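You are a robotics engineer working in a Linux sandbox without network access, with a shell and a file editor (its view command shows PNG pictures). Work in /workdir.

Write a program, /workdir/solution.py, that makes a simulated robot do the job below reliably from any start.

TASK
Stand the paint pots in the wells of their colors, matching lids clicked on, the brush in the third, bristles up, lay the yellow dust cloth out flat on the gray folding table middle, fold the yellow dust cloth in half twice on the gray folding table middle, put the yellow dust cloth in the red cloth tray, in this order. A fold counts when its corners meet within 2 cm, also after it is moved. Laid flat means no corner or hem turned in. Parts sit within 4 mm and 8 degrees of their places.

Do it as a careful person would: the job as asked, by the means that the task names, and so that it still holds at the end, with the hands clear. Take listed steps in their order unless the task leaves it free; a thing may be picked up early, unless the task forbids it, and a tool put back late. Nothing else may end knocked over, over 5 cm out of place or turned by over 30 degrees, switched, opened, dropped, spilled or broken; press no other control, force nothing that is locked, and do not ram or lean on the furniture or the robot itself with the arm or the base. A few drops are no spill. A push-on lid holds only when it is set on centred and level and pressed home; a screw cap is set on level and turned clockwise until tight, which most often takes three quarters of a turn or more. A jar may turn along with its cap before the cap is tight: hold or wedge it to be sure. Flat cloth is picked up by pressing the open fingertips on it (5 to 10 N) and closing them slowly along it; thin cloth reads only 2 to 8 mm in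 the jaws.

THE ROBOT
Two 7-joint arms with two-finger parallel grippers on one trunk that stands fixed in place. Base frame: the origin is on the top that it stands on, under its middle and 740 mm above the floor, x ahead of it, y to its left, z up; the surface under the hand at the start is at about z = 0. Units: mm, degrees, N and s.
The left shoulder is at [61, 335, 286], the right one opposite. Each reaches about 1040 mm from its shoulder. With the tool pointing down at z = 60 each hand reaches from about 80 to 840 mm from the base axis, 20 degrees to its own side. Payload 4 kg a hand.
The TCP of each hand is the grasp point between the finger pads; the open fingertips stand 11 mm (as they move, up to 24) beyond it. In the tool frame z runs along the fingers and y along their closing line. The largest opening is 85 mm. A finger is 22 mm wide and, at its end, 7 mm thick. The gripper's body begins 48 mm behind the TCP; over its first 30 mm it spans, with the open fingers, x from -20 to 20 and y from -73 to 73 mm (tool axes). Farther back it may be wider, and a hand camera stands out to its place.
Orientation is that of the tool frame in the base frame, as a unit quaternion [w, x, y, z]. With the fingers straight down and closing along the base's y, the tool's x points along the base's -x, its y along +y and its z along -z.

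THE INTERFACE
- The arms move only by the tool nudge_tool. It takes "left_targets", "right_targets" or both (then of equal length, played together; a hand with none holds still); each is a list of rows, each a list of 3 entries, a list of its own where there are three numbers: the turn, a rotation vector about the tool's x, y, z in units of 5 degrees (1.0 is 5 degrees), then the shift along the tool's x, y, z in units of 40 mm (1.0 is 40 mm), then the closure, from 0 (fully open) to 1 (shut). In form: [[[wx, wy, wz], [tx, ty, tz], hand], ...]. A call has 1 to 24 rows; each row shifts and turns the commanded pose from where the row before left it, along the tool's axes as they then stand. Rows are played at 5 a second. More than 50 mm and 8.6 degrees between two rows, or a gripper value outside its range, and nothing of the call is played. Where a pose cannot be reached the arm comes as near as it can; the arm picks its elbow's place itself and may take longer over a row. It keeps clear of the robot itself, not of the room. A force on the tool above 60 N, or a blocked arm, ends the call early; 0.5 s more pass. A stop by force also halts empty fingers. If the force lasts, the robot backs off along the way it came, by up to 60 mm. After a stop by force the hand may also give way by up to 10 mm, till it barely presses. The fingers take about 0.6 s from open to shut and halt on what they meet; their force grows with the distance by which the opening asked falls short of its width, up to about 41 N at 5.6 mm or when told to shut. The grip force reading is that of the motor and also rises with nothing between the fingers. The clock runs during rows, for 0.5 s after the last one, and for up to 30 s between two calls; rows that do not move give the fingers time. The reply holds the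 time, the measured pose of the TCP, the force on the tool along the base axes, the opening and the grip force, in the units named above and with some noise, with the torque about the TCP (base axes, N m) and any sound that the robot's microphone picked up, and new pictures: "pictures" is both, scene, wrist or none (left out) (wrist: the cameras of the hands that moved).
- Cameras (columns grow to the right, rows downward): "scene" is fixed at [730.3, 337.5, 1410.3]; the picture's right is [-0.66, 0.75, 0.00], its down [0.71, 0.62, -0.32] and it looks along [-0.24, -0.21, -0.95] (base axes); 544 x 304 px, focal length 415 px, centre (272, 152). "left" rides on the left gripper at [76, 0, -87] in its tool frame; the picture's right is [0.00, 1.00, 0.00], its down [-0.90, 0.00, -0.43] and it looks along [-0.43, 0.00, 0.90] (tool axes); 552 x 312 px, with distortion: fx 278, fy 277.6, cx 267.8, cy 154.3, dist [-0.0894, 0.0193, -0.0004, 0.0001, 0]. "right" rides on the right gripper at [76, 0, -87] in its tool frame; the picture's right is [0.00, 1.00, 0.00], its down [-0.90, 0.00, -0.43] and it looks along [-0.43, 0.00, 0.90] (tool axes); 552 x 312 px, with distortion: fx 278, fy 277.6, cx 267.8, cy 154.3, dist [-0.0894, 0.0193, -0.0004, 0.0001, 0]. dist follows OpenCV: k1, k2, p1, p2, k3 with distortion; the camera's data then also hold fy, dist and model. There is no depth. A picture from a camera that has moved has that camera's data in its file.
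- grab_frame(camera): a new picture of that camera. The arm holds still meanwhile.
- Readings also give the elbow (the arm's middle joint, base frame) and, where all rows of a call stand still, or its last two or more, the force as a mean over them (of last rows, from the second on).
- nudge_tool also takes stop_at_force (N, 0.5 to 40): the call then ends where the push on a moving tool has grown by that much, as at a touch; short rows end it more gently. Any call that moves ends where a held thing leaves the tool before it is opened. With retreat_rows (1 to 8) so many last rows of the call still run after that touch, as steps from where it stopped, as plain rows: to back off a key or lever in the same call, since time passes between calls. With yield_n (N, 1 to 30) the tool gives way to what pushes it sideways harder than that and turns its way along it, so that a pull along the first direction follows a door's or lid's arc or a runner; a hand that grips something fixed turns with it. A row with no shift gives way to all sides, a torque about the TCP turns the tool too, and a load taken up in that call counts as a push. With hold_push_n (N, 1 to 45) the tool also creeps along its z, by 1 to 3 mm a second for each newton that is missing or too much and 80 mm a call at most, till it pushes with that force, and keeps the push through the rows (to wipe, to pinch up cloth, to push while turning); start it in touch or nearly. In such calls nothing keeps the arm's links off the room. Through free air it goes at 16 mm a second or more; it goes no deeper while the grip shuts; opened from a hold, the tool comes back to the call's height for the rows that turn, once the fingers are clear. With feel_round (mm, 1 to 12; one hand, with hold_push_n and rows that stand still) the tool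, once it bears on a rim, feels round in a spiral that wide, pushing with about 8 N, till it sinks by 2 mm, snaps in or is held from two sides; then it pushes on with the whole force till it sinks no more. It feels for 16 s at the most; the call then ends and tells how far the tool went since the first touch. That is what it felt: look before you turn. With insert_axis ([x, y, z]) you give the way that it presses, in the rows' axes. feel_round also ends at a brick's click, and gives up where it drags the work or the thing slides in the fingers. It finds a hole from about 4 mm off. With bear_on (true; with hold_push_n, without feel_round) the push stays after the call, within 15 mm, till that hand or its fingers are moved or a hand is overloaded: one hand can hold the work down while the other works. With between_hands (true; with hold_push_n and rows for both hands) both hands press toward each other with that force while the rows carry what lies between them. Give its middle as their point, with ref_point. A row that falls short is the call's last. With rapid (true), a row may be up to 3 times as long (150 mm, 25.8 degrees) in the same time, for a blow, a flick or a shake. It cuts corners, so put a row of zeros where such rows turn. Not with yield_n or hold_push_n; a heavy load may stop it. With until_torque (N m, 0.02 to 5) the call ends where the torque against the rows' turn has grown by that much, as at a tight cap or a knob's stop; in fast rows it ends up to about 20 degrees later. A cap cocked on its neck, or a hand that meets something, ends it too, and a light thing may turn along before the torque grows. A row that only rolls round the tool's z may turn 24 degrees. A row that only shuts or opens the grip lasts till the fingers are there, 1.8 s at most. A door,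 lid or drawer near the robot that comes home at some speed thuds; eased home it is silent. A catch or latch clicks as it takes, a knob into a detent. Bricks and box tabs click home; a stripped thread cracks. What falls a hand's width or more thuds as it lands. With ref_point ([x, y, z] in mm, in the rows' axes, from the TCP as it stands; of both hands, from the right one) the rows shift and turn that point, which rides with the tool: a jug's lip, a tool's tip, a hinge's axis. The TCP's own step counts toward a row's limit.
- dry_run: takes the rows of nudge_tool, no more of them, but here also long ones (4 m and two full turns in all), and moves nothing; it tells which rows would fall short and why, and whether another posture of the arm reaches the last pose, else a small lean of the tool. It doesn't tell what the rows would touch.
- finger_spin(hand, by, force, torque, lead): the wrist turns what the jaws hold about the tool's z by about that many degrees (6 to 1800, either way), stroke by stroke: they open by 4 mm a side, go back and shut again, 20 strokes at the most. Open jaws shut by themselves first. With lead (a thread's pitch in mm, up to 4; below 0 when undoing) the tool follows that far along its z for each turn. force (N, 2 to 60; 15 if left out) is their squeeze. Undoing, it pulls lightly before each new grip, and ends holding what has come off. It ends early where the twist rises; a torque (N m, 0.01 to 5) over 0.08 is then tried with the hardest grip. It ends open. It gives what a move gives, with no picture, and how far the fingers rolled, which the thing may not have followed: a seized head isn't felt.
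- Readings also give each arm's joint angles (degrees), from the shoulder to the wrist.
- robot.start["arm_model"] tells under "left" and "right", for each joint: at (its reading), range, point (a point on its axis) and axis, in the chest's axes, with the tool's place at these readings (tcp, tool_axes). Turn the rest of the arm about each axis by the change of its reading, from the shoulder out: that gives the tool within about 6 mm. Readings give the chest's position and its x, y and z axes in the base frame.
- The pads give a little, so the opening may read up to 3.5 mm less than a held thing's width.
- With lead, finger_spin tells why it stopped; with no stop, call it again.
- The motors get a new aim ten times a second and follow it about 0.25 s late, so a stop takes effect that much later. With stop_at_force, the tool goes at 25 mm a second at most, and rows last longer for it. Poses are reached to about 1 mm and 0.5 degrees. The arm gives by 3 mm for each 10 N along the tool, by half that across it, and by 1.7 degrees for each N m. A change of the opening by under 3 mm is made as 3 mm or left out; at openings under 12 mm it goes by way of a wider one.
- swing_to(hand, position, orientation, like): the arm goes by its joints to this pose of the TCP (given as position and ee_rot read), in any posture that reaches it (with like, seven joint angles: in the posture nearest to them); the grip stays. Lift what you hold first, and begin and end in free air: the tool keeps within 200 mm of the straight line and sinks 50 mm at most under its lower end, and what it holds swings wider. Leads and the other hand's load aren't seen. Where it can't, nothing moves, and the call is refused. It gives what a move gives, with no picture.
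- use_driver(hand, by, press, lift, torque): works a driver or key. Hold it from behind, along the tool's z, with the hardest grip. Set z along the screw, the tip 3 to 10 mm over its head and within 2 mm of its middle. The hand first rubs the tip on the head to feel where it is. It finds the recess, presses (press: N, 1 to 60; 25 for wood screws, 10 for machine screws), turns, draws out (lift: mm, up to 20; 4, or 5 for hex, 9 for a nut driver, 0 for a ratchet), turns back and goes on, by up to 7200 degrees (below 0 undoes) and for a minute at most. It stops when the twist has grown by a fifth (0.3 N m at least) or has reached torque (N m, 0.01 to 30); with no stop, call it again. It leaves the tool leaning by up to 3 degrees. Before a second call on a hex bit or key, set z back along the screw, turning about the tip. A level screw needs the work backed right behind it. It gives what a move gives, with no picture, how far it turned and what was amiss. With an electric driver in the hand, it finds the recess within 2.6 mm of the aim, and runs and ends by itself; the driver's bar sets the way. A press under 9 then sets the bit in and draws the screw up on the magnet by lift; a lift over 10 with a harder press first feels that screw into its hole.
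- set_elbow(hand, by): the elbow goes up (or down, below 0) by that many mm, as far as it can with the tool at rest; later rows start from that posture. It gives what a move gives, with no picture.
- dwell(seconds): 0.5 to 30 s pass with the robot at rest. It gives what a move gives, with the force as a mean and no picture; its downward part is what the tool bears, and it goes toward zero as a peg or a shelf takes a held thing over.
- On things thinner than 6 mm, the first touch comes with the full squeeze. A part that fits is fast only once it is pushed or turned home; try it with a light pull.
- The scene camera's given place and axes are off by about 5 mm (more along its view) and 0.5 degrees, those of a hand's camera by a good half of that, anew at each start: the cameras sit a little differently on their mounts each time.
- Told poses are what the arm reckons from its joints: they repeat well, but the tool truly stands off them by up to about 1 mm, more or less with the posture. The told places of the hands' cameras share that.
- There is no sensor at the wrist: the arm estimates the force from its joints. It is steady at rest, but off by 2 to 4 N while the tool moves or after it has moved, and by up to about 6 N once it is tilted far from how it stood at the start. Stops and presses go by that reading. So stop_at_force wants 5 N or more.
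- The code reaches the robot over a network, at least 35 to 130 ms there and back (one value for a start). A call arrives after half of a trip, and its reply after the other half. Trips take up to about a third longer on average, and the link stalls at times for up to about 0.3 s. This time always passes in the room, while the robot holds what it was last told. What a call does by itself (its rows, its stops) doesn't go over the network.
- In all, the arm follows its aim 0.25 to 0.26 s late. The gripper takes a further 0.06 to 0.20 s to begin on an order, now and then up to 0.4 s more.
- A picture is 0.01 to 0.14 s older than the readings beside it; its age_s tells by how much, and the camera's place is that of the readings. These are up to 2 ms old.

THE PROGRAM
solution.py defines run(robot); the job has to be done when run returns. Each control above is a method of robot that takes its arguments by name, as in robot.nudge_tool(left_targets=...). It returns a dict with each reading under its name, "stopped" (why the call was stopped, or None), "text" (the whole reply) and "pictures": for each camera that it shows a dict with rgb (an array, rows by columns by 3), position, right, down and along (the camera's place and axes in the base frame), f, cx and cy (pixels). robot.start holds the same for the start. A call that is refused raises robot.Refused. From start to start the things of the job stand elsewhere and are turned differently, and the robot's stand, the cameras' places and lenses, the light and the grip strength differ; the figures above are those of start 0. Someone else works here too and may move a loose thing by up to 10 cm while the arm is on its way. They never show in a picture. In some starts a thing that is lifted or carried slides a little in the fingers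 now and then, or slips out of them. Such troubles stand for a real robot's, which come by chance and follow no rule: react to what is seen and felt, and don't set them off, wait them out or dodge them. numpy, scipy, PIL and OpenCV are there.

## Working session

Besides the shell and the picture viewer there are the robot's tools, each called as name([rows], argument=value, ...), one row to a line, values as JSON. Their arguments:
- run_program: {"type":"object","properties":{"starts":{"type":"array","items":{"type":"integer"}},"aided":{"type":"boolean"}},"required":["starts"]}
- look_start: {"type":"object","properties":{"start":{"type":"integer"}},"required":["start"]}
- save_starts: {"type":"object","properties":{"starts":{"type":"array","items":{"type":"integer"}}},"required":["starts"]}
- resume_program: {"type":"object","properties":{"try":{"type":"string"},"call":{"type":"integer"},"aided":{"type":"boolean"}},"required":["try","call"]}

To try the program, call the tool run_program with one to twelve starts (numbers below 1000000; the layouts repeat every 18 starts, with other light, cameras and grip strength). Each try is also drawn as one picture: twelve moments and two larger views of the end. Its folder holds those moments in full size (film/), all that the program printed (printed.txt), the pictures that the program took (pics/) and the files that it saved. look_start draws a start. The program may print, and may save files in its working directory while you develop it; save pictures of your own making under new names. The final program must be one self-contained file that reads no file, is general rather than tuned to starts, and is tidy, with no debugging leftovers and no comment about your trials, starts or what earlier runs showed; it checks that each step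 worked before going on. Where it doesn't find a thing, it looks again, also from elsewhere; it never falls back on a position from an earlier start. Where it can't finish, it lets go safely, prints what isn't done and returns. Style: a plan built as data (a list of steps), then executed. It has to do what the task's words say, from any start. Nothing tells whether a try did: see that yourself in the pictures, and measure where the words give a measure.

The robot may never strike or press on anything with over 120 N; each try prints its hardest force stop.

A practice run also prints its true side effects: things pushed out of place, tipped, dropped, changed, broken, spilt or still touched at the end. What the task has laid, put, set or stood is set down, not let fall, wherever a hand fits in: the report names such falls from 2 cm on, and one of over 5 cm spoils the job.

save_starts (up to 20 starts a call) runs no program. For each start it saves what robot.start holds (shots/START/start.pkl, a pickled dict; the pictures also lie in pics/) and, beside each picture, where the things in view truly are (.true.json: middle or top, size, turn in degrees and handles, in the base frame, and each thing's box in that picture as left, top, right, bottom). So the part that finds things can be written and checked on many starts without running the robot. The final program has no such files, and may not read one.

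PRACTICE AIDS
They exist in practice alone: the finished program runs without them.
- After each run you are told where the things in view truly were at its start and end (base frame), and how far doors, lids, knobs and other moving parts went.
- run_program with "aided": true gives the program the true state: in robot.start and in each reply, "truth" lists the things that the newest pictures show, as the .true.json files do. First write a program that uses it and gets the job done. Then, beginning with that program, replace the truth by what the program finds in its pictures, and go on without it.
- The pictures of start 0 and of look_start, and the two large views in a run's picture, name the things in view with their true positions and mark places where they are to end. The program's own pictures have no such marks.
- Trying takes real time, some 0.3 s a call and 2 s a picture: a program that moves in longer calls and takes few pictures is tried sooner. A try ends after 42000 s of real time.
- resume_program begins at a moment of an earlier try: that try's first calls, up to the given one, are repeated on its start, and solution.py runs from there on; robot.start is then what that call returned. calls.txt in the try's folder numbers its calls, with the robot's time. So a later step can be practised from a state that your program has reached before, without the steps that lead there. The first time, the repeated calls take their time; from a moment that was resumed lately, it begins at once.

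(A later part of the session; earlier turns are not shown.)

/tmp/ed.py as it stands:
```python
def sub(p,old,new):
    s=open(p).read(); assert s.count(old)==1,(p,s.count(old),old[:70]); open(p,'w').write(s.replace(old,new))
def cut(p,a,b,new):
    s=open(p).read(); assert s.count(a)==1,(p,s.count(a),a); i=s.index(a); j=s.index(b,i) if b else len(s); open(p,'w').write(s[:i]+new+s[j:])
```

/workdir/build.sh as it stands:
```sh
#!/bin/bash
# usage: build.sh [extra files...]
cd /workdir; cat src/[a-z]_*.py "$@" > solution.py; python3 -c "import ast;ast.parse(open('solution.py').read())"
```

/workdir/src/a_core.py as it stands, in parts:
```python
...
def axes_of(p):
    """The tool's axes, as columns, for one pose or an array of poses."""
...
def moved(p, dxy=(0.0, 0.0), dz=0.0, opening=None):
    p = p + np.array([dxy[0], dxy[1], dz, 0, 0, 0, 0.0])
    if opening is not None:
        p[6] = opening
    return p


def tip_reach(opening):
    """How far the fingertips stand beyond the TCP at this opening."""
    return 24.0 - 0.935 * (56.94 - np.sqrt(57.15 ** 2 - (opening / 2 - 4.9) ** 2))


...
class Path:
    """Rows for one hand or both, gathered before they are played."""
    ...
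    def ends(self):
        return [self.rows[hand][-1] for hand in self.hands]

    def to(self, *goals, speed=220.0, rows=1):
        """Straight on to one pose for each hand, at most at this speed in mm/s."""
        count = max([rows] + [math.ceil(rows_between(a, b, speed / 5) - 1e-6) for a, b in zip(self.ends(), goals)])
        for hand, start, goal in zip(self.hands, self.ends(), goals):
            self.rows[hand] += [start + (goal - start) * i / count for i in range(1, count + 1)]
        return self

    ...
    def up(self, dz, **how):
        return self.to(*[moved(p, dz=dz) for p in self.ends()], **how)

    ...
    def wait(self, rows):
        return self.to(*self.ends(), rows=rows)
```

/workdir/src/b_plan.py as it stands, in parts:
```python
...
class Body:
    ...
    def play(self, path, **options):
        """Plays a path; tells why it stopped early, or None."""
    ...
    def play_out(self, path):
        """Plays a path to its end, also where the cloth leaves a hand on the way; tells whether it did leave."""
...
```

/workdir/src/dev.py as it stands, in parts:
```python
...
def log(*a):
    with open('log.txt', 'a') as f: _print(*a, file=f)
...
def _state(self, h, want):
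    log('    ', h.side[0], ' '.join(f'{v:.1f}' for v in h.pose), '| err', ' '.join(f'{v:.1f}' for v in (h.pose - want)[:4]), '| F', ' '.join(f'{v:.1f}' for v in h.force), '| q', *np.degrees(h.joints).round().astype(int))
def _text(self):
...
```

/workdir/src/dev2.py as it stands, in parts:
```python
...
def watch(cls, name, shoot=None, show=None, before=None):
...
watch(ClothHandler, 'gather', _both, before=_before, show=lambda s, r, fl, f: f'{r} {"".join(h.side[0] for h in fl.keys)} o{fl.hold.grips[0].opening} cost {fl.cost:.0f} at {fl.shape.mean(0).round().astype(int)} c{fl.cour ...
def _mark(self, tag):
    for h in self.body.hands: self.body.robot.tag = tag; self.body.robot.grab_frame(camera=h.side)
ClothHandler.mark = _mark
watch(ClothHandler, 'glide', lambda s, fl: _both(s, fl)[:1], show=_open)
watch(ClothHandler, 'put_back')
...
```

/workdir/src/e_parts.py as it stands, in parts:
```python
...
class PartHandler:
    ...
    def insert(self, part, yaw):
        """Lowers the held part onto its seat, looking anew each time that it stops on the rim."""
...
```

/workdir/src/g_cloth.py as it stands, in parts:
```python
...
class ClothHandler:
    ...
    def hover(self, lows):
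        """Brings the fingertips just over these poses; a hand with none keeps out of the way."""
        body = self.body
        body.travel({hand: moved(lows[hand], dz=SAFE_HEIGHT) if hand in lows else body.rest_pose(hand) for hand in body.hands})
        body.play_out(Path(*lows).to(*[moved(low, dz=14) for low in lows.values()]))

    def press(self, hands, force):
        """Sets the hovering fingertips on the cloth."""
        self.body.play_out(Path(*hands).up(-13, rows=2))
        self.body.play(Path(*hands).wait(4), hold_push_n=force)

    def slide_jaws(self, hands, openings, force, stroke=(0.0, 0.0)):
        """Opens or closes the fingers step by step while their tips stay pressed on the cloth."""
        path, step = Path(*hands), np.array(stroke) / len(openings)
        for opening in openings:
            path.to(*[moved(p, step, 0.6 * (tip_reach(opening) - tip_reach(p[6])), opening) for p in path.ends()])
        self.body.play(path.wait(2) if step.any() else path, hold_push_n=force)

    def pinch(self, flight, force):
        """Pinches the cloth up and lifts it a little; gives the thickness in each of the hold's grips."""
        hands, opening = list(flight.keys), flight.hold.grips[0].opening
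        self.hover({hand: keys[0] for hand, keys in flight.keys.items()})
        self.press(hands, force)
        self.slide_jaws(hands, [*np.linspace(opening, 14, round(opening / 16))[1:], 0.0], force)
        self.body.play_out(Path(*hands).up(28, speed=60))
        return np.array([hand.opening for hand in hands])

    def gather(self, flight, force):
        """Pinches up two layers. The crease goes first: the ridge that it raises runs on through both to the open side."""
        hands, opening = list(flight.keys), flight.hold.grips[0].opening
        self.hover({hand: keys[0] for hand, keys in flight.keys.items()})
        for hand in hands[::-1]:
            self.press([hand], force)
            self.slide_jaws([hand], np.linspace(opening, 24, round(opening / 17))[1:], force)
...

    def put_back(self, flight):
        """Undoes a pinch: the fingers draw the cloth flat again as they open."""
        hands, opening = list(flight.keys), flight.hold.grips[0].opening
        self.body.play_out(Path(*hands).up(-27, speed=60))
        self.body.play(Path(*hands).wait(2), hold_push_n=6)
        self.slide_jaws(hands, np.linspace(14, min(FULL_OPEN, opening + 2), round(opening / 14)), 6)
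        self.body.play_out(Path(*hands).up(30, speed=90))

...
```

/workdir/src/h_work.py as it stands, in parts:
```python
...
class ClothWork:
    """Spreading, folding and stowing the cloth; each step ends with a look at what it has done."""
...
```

```bash
cd /workdir && cat t_p3.py && python3 t_p3.py 019 020 022 023 2>&1 | tail -50; ls runs/023_start46; sed -n 1,12p runs/023_start46/calls.txt | cut -c1-300
```

```text
import sys,re
from lib import *
for run in sys.argv[1:]:
  for s in starts_of(run):
    L=open(f'runs/{run}_start{s}/log.txt').read().split('\n')
    try: S=load(run,s)
    except Exception: continue
    prev=''
    for l in L:
        if not l.startswith('EV'): continue
        m=re.match(r'EV \d+ (gather|pinch) \[(.*?)\] (\w\w) (.*?) (cost|span).*\| n(\d+)',l)
        if m and (m[1]=='gather' or 'o85' in l or 'o76' in l or 'o54' in l):
            n=int(m[6]); k=max(i for i in range(n) if 'seed' not in S[i]['tag'] and 'gather' not in S[i]['tag'] and 'pinch' not in S[i]['tag'])
            t=S[k]['truth']['yellow dust cloth']; C=np.array(t['own_corners'])
            top=[0,1] if C[0,2]+C[1,2]>C[2,2]+C[3,2] else [3,2]; low=[3-i for i in top]
            P=S[n]['poses']; h={'l':'left','r':'right'}; a,b=(tip_of(P[h[c]])[:2] for c in m[3])
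            v=unit(a-b); u=unit(C[1,:2]-C[0,:2]); v=across(u)*np.sign(across(u)@v); F=np.c_[u,v]
            T,B=(a-C[top,:2].mean(0))@F,(a-C[low,:2].mean(0))@F
            C1=np.array(S[n]['truth']['yellow dust cloth']['own_corners']); mv=((C1-C)[:,:2]@u)
            print(run,s,n,m[2],m[3],m[4][:22],'top',top,'w',round(apart(*C[top])),round(apart(*C[low])),'tip-top',T.round(),'tip-low',B.round(),'lean',(P[h[m[3][0]]][4:6]@F).round(),'mv',mv[top].round(),mv[low].round())
020 36 85 3.6 4.3 rl o85  top [0, 1] w 274 279 tip-top [  1. -16.] tip-low [ -2. -11.] lean [ 0. -4.] mv [ 44. -37.] [ 39. -18.]
020 39 50 4.5 7.2 lr o85  top [0, 1] w 276 275 tip-top [ -0. -14.] tip-low [ -5. -11.] lean [ 0. -0.] mv [ 45. -42.] [ 39. -36.]
020 43 50 4.3 3.6 rl o85  top [0, 1] w 271 277 tip-top [ -0. -16.] tip-low [  0. -12.] lean [ 0. -4.] mv [ 43. -40.] [ 42. -39.]
020 44 57 3.6 4.4 lr o85  top [0, 1] w 276 278 tip-top [  1. -13.] tip-low [ -1. -12.] lean [0. 0.] mv [ 46. -39.] [ 42. -19.]
020 50 88 4.8 4.  lr o85  top [0, 1] w 277 278 tip-top [  3. -14.] tip-low [ -4. -12.] lean [ 0. -0.] mv [ 43. -36.] [ 39. -35.]
020 53 62 4.1 3.6 rl o85  top [0, 1] w 274 279 tip-top [  1. -14.] tip-low [ -3. -15.] lean [ 0. -4.] mv [ 43. -40.] [ 40. -16.]
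020 59 63 4.8 3.2 lr o85  top [0, 1] w 275 277 tip-top [ -0. -14.] tip-low [ -1. -11.] lean [-0.  0.] mv [ 41. -42.] [ 41. -42.]
022 19 47 4.  3.6 rl ((76, 0),) top [0, 1] w 245 250 tip-top [  5. -12.] tip-low [  2. -13.] lean [ 0. -4.] mv [ 33. -21.] [ 32. -13.]
022 20 52 12.1  4.3 lr ((46, 22), (68, 0)) top [0, 1] w 245 246 tip-top [-5. -7.] tip-low [-6. -9.] lean [-0.  0.] mv [ 14. -13.] [  6. -14.]
022 35 48 3.4 3.4 lr ((76, 0),) top [0, 1] w 248 251 tip-top [  1. -11.] tip-low [ -1. -10.] lean [ 0. -0.] mv [ 28. -29.] [ 28. -19.]
022 38 53 2.2 1.9 lr ((46, 0), (46, 0)) top [0, 1] w 230 260 tip-top [-3. -9.] tip-low [-6. -2.] lean [ 0. -0.] mv [10. -7.] [-1.  4.]
022 45 55 3.4 3.4 lr ((46, 0), (46, 0)) top [0, 1] w 230 251 tip-top [-1. -8.] tip-low [-3. -6.] lean [-0.  0.] mv [ 15. -20.] [ 11. -17.]
022 46 50 5.5 3.6 lr ((46, 22), (68, 0)) top [0, 1] w 229 235 tip-top [  0. -12.] tip-low [ -1. -13.] lean [-0. -0.] mv [ 21. -22.] [ 21. -23.]
022 48 52 14.4  4.8 lr ((46, 0), (46, 0)) top [0, 1] w 230 233 tip-top [-3. -9.] tip-low [ -3. -10.] lean [-0. -0.] mv [10. -6.] [11. -6.]
022 48 73 14.4  4.  lr ((46, 0), (46, 0)) top [0, 1] w 231 228 tip-top [ -4. -11.] tip-low [ -3. -11.] lean [ 0. -0.] mv [10.  2.] [10.  2.]
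022 50 58 4.8 2.9 rl ((46, 0), (46, 0)) top [0, 1] w 225 244 tip-top [ -0. -14.] tip-low [-3. -9.] lean [ 0. -4.] mv [ 16. -17.] [  6. -14.]
022 53 56 13.3  4.4 rl ((46, 22), (68, 0)) top [0, 1] w 246 251 tip-top [-3. -7.] tip-low [-1. -9.] lean [ 0. -4.] mv [ 17. -10.] [10. -9.]
022 64 51 5.6 4.4 lr ((46, 22), (68, 0)) top [0, 1] w 236 241 tip-top [ -5. -12.] tip-low [ -4. -14.] lean [ 0. -0.] mv [ 18. -29.] [ 19. -30.]
023 39 28 6.5 2.8 lr o85 top [0, 1] w 272 279 tip-top [  3. -22.] tip-low [  1. -21.] lean [ 0. -0.] mv [ 43. -55.] [ 43. -49.]
023 39 35 4.8 4.  lr o85 top [0, 1] w 245 255 tip-top [  4. -22.] tip-low [  0. -23.] lean [-0. -0.] mv [ 44. -45.] [ 41. -37.]
023 41 33 4.5 3.8 lr o85 top [0, 1] w 278 273 tip-top [ -1. -18.] tip-low [ -3. -14.] lean [ 0. -0.] mv [ 53. -36.] [ 50. -28.]
023 46 24 5.3 3.6 lr o54 top [0, 1] w 271 277 tip-top [  2. -15.] tip-low [  2. -14.] lean [0. 0.] mv [ 24. -39.] [ 25. -25.]
calls.txt
film
film.png
log.txt
pics
printed.txt
shots.pk
solution.py
1 2.4 s set_elbow
2 7.9 s nudge_tool
3 8.8 s nudge_tool
4 8.9 s grab_frame
5 11.5 s nudge_tool
6 13.1 s nudge_tool
7 13.2 s grab_frame
8 16.0 s nudge_tool
9 17.7 s nudge_tool
10 17.8 s grab_frame
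11 21.0 s nudge_tool
12 22.1 s set_elbow
```

```bash
cd /workdir && grep -n -B32 -A3 "EV .* gather" runs/023_start46/log.txt | cut -c1-200 | head -60
```

```text
222-SHOT 18 look<see<g CLOTH [[220, 224, 2], [153, -39, 3], [152, -42, 1], [223, 226, 1]] open 0.52 top 5.0
223-EV 200 see [276,167,275,165] worst 4 | n18 open 0.52 top 5 z [2,3,1,1] 03:4 12:4
224-[209.1] go<travel<hover rows 24 real 13  
225-     l 201.1 85.7 152.0 -194.8 -0.1 0.0 55.2 | err 0.5 -0.9 -0.0 -0.1 | F -0.8 -1.9 1.1 | q 51 11 -10 128 3 41 132
226-     r 331.3 52.4 153.1 -14.5 -3.9 1.0 53.5 | err -0.6 0.2 0.4 0.2 | F 0.3 -0.7 0.3 | q 48 32 -6 94 0 56 -68
227-[210.3] play_out<_outed<hover rows 3 real 2  
228-     l 200.5 86.8 35.8 -194.7 -0.2 0.0 55.2 | err -0.1 0.2 -0.2 -0.0 | F -0.2 1.3 2.9 | q 56 30 -5 137 11 14 124
229-     r 331.9 52.5 37.1 -14.4 -3.9 1.1 53.5 | err 0.0 0.3 0.4 0.3 | F -1.4 -0.7 2.2 | q 48 43 -6 100 0 39 -67
230-[211.3] play_out<_outed<press rows 2 real 3  
231-     r 331.2 52.2 24.2 -14.4 -3.9 1.1 53.5 | err -0.7 -0.0 0.5 0.3 | F 1.2 -0.2 0.5 | q 49 44 -5 100 0 37 -67
232-[212.7] press<gather<g rows 4 real 6 {'hold_push_n': 16} 
233-     r 331.9 53.7 21.6 -14.4 -3.6 0.9 54.7 | err 0.0 1.5 -2.1 0.3 | F -0.6 -0.7 16.5 | q 49 45 -5 100 0 37 -67
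234-[214.2] slide_jaws<gather<g rows 2 real 8 {'hold_push_n': 16} 
235-     r 333.0 54.5 25.5 -14.4 -3.7 1.0 24.7 | err 1.4 0.7 6.6 0.0 | F -0.8 -1.8 17.8 | q 49 44 -5 100 0 38 -67
236-SHOT 19 seed CLOTH [[229, 222, 2], [166, -42, 3], [164, -46, 1], [231, 224, 1]] open 0.49 top 19.0
237-SHOT 20 seed CLOTH [[229, 222, 2], [167, -42, 3], [164, -46, 1], [231, 224, 1]] open 0.49 top 19.0
238-[216.3] play_out<_outed<press rows 2 real 10  
239-     l 200.7 86.6 23.2 -194.8 -0.1 0.0 54.5 | err 0.1 -0.0 0.2 -0.1 | F -1.5 -1.2 3.8 | q 56 32 -4 137 12 11 124
240-[218.2] press<gather<g rows 4 real 12 {'hold_push_n': 16} 
241-     l 200.9 86.2 22.5 -194.8 -0.0 -0.1 54.7 | err 0.3 -0.4 -0.5 -0.1 | F -1.2 -0.8 14.8 | q 57 33 -4 137 12 10 123
242-[220.4] slide_jaws<gather<g rows 2 real 15 {'hold_push_n': 16} 
243-     l 201.1 85.3 26.3 -194.7 0.1 -0.0 24.5 | err 0.2 -0.9 6.0 0.1 | F -0.5 0.5 17.3 | q 56 32 -4 137 12 11 123
244-SHOT 21 seed CLOTH [[214, 208, 2], [162, -24, 3], [159, -28, 1], [216, 209, 1]] open 0.46 top 21.0
245-SHOT 22 seed CLOTH [[214, 208, 2], [162, -24, 3], [159, -28, 1], [216, 209, 1]] open 0.46 top 21.0
246-[226.6] slide_jaws<gather<g rows 2 real 46 {'hold_push_n': 16} 
247-     l 201.3 84.2 27.4 -194.9 -0.1 -0.5 9.6 | err 0.2 -1.1 6.2 -0.2 | F -1.4 -0.7 15.6 | q 56 32 -5 137 12 11 123
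248-     r 332.9 56.0 26.1 -14.5 -3.5 1.4 8.4 | err 0.2 1.4 5.8 -0.1 | F 0.2 -2.4 16.5 | q 49 44 -5 100 0 37 -67
249-[228.3] play_out<_outed<gather rows 3 real 14  
250-     l 200.4 86.5 48.7 -194.7 -0.2 -0.1 5.3 | err -0.9 2.3 -2.0 0.2 | F -1.7 -0.7 -0.1 | q 54 28 -7 136 11 17 124
251-     r 330.5 52.6 44.5 -14.5 -3.9 1.0 3.6 | err -2.1 -3.5 -4.7 0.0 | F 2.5 0.0 -2.1 | q 49 42 -5 99 0 40 -67
252-SHOT 23 gather CLOTH [[211, 202, 2], [159, 0, 2], [155, -17, 1], [213, 203, 1]] open 0.43 top 42.0
253-SHOT 24 gather CLOTH [[211, 202, 2], [159, 0, 2], [155, -17, 1], [213, 203, 1]] open 0.43 top 42.0
254:EV 228 gather [5.3 3.6] lr o54 cost 1 at [270 100] c-75 | n24 open 0.43 top 42 z [2,2,1,1] 03:2 12:17
255-[230.4] play_out<_outed<hang rows 6 real 16  
256-     l 199.3 85.8 178.6 -194.7 4.3 -0.7 5.3 | err -0.5 -1.0 0.7 -0.0 | F 0.5 -1.0 -0.9 | q 53 6 -12 128 7 44 125
257-     r 333.2 51.8 178.0 -14.9 -4.4 1.0 3.6 | err 0.3 -0.1 0.1 -0.3 | F 1.6 0.7 -3.0 | q 48 30 -6 91 -2 60 -67
```

```bash
cd /workdir && cp -r src old/src_023 && cat /tmp/ed.py && python3 - <<'E'
import sys; sys.path.insert(0,'/tmp')
from ed import *
p='src/g_cloth.py'
cut(p,'    def slide_jaws(','    def put_back(','''    def slide_jaws(self, hands, openings, force, stroke=(0.0, 0.0)):
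        """Opens or closes the fingers step by step while their tips stay pressed on the cloth.

        The tips reach out as they close, and the hand makes room for that a row late, so that the push never drops."""
        path, step = Path(*hands), np.array(stroke) / len(openings)
        rises = 0.6 * np.diff(tip_reach(np.r_[hands[0].aim[6], openings]))
        for opening, rise in zip(openings, rises if rises[0] < 0 else np.r_[0.3, rises]):
            path.to(*[moved(p, step, rise, opening) for p in path.ends()])
        self.body.play(path.wait(2) if step.any() else path, hold_push_n=force)

    def pinch(self, flight, force):
        """Pinches the cloth up and lifts it a little; gives the thickness in each of the hold's grips."""
        hands, opening = list(flight.keys), flight.hold.grips[0].opening
        self.hover({hand: keys[0] for hand, keys in flight.keys.items()})
        self.press(hands, force)
        self.slide_jaws(hands, [*np.linspace(opening, 14, round(opening / 16))[1:], 0.0], force)
        self.body.play_out(Path(*hands).up(28, speed=60))
        return np.array([hand.opening for hand in hands])

    gather = pinch

''')
p='src/dev.py'
sub(p,"""'| q', *np.degrees""","""'| T', ' '.join(f'{v:.2f}' for v in np.array(self.reply[h.side + '_ft_torque']) @ axes_of(h.pose)), '| q', *np.degrees""")
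p='src/dev2.py'
cut(p,"def _mark(","watch(ClothHandler, 'glide'","")
E
cat > src/x12.py <<'E'
LIST = [19, 20, 27, 28, 30, 32, 35, 37, 38, 45, 46, 48]
CAP = 300
def vary(V):
    ClothWork.GATHER = ((85, 16, 14), (54, 16, 20), (85, 16, 22))[V % 3]
    log('VARIANT', ClothWork.GATHER)
_plan = make_plan
def make_plan(scene):
    plan = _plan(scene)
    return plan[:1] + plan[6:]
E
grep -n "def slide_jaws" -A32 src/g_cloth.py | head -60; ./build.sh src/dev.py src/x12.py src/dev2.py; cat /tmp/t_dev.py; timeout 500 python3 /tmp/t_dev.py 1; grep -c . /tmp/fk/log.txt; grep -E "^(EV|PRINT|CRASH)" /tmp/fk/log.txt | cut -c1-150 | head -30
```

```text
def sub(p,old,new):
    s=open(p).read(); assert s.count(old)==1,(p,s.count(old),old[:70]); open(p,'w').write(s.replace(old,new))
def cut(p,a,b,new):
    s=open(p).read(); assert s.count(a)==1,(p,s.count(a),a); i=s.index(a); j=s.index(b,i) if b else len(s); open(p,'w').write(s[:i]+new+s[j:])
247:    def slide_jaws(self, hands, openings, force, stroke=(0.0, 0.0)):
248-        """Opens or closes the fingers step by step while their tips stay pressed on the cloth.
249-
250-        The tips reach out as they close, and the hand makes room for that a row late, so that the push never drops."""
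251-        path, step = Path(*hands), np.array(stroke) / len(openings)
252-        rises = 0.6 * np.diff(tip_reach(np.r_[hands[0].aim[6], openings]))
253-        for opening, rise in zip(openings, rises if rises[0] < 0 else np.r_[0.3, rises]):
254-            path.to(*[moved(p, step, rise, opening) for p in path.ends()])
255-        self.body.play(path.wait(2) if step.any() else path, hold_push_n=force)
256-
257-    def pinch(self, flight, force):
258-        """Pinches the cloth up and lifts it a little; gives the thickness in each of the hold's grips."""
259-        hands, opening = list(flight.keys), flight.hold.grips[0].opening
260-        self.hover({hand: keys[0] for hand, keys in flight.keys.items()})
261-        self.press(hands, force)
262-        self.slide_jaws(hands, [*np.linspace(opening, 14, round(opening / 16))[1:], 0.0], force)
263-        self.body.play_out(Path(*hands).up(28, speed=60))
264-        return np.array([hand.opening for hand in hands])
265-
266-    gather = pinch
267-
268-    def put_back(self, flight):
269-        """Undoes a pinch: the fingers draw the cloth flat again as they open."""
270-        hands, opening = list(flight.keys), flight.hold.grips[0].opening
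271-        self.body.play_out(Path(*hands).up(-27, speed=60))
272-        self.body.play(Path(*hands).wait(2), hold_push_n=6)
273-        self.slide_jaws(hands, np.linspace(14, min(FULL_OPEN, opening + 2), round(opening / 14)), 6)
274-        self.body.play_out(Path(*hands).up(30, speed=90))
275-
276-    def hang(self, flight):
277-        """Lifts the pinched cloth and draws the hands apart, a hem till it is taut. The rest of the flight keeps that span."""
278-        hands, wide = list(flight.keys), [keys[2] for keys in flight.keys.values()]
279-        slack = max(0.0, flight.hold.span - apart(flight.hold.grips[0].xy, flight.hold.grips[-1].xy))
import sys,os
sys.path.insert(0,'/workdir')
src=open('/workdir/t_fake.py').read().replace("src=open('solution.py').read()","src=open('solution.py').read()").replace("b=Body(r);","os.chdir('/tmp/fk'); b=Body(M['spied'](r));").replace("sc.shoot=V","sc.shoot=lambda:(b.robot.grab_frame('left'),V())[1]")
os.makedirs('/tmp/fk',exist_ok=True)
exec(src)
1  [200 100] 237 s | 2c s243 2@33 3@35: 5 at [230 130] c-45 o0.05 5s | fold: 2 at [240  70] c-15 o0.00 6s | fold2: 2 at [240 130] c-105 | tray:0
1028
EV 11 see [222,165,252,183] worst 81 | n1 open 0.32 top 71 z [1,1,2,36] 03:138 12:152 01:134 23:201 02:177 13:249
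EV 33 pinch [3. 3.] rl o40 2@35 3@62 span 161 cost 6 at [230  80] c-45 | n3 open 0.32 top 71 z [1,1,2,36] 03:138 12:152 01:134 23:201 02:177 13:249
EV taut 181 0.0
EV 55 glide [3.0, 3.0] | n4 open 0.32 top 71 z [1,1,2,36] 03:138 12:152 01:134 23:201 02:177 13:249
EV 71 see [332,272,332,273] worst 23 | n5 open 0.32 top 71 z [1,1,2,36] 03:138 12:152 01:134 23:201 02:177 13:249
EV 81 pinch [3. 3.] rl o40 1@212 1@165 span 243 cost 9 at [270  50] c60 | n7 open 0.32 top 71 z [1,1,2,36] 03:138 12:152 01:134 23:201 02:177 13:249
EV taut 263 0.0
EV 100 glide [3.0, 3.0] | n8 open 0.32 top 71 z [1,1,2,36] 03:138 12:152 01:134 23:201 02:177 13:249
EV 116 see [332,272,332,272] worst 1 | n9 open 0.32 top 71 z [1,1,2,36] 03:138 12:152 01:134 23:201 02:177 13:249
EV 127 pinch [3. 3.] rl o40 0@127 1@179 span 243 cost 5 at [270  50] c75 | n11 open 0.32 top 71 z [1,1,2,36] 03:138 12:152 01:134 23:201 02:177 13:249
EV taut 263 0.0
EV 146 glide [3.0, 3.0] | n12 open 0.32 top 71 z [1,1,2,36] 03:138 12:152 01:134 23:201 02:177 13:249
EV 161 see [332,271,332,271] worst 1 | n13 open 0.32 top 71 z [1,1,2,36] 03:138 12:152 01:134 23:201 02:177 13:249
EV 170 pinch [3. 3.] rl o46  span 241 cost 2 at [250  50] c-30 | n15 open 0.32 top 71 z [1,1,2,36] 03:138 12:152 01:134 23:201 02:177 13:249
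EV 179 glide [3.0, 3.0] | n16 open 0.32 top 71 z [1,1,2,36] 03:138 12:152 01:134 23:201 02:177 13:249
EV 188 see [272,166,272,166] worst 1 | n17 open 0.32 top 71 z [1,1,2,36] 03:138 12:152 01:134 23:201 02:177 13:249
EV 223 pat  
EV 227 see [272,166,272,166] worst 1 | n18 open 0.32 top 71 z [1,1,2,36] 03:138 12:152 01:134 23:201 02:177 13:249
EV 244 gather [3. 3.] lr o85 cost 2 at [270  50] c-75 | n24 open 0.32 top 71 z [1,1,2,36] 03:138 12:152 01:134 23:201 02:177 13:249
EV 251 glide [3.0, 3.0] | n25 open 0.32 top 71 z [1,1,2,36] 03:138 12:152 01:134 23:201 02:177 13:249
EV 262 see [167,136,167,136] worst 1 | n26 open 0.32 top 71 z [1,1,2,36] 03:138 12:152 01:134 23:201 02:177 13:249
EV 281 drag  
EV 284 see [167,136,167,136] worst 1 | n28 open 0.32 top 71 z [1,1,2,36] 03:138 12:152 01:134 23:201 02:177 13:249
EV 292 drag  
EV 295 see [167,136,167,136] worst 1 | n29 open 0.32 top 71 z [1,1,2,36] 03:138 12:152 01:134 23:201 02:177 13:249
EV stow [70.0]  | n30 open 0.32 top 71 z [1,1,2,36] 03:138 12:152 01:134 23:201 02:177 13:249
EV stow [3.0]  | n31 open 0.32 top 71 z [1,1,2,36] 03:138 12:152 01:134 23:201 02:177 13:249
EV stow [3.0]  | n32 open 0.32 top 71 z [1,1,2,36] 03:138 12:152 01:134 23:201 02:177 13:249
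EV stow [3.0]  | n33 open 0.32 top 71 z [1,1,2,36] 03:138 12:152 01:134 23:201 02:177 13:249
EV stow [32.0]  | n34 open 0.32 top 71 z [1,1,2,36] 03:138 12:152 01:134 23:201 02:177 13:249
```

```bash
cd /workdir && python3 - <<'E'
import sys; sys.path.insert(0,'/tmp')
from ed import *
sub('src/g_cloth.py',"rises if rises[0] < 0 else np.r_[0.3, rises]","rises if rises.sum() < 0 else np.r_[0.3, rises]")
E
./build.sh src/dev.py src/x12.py src/dev2.py
```

```text
(no output)
```

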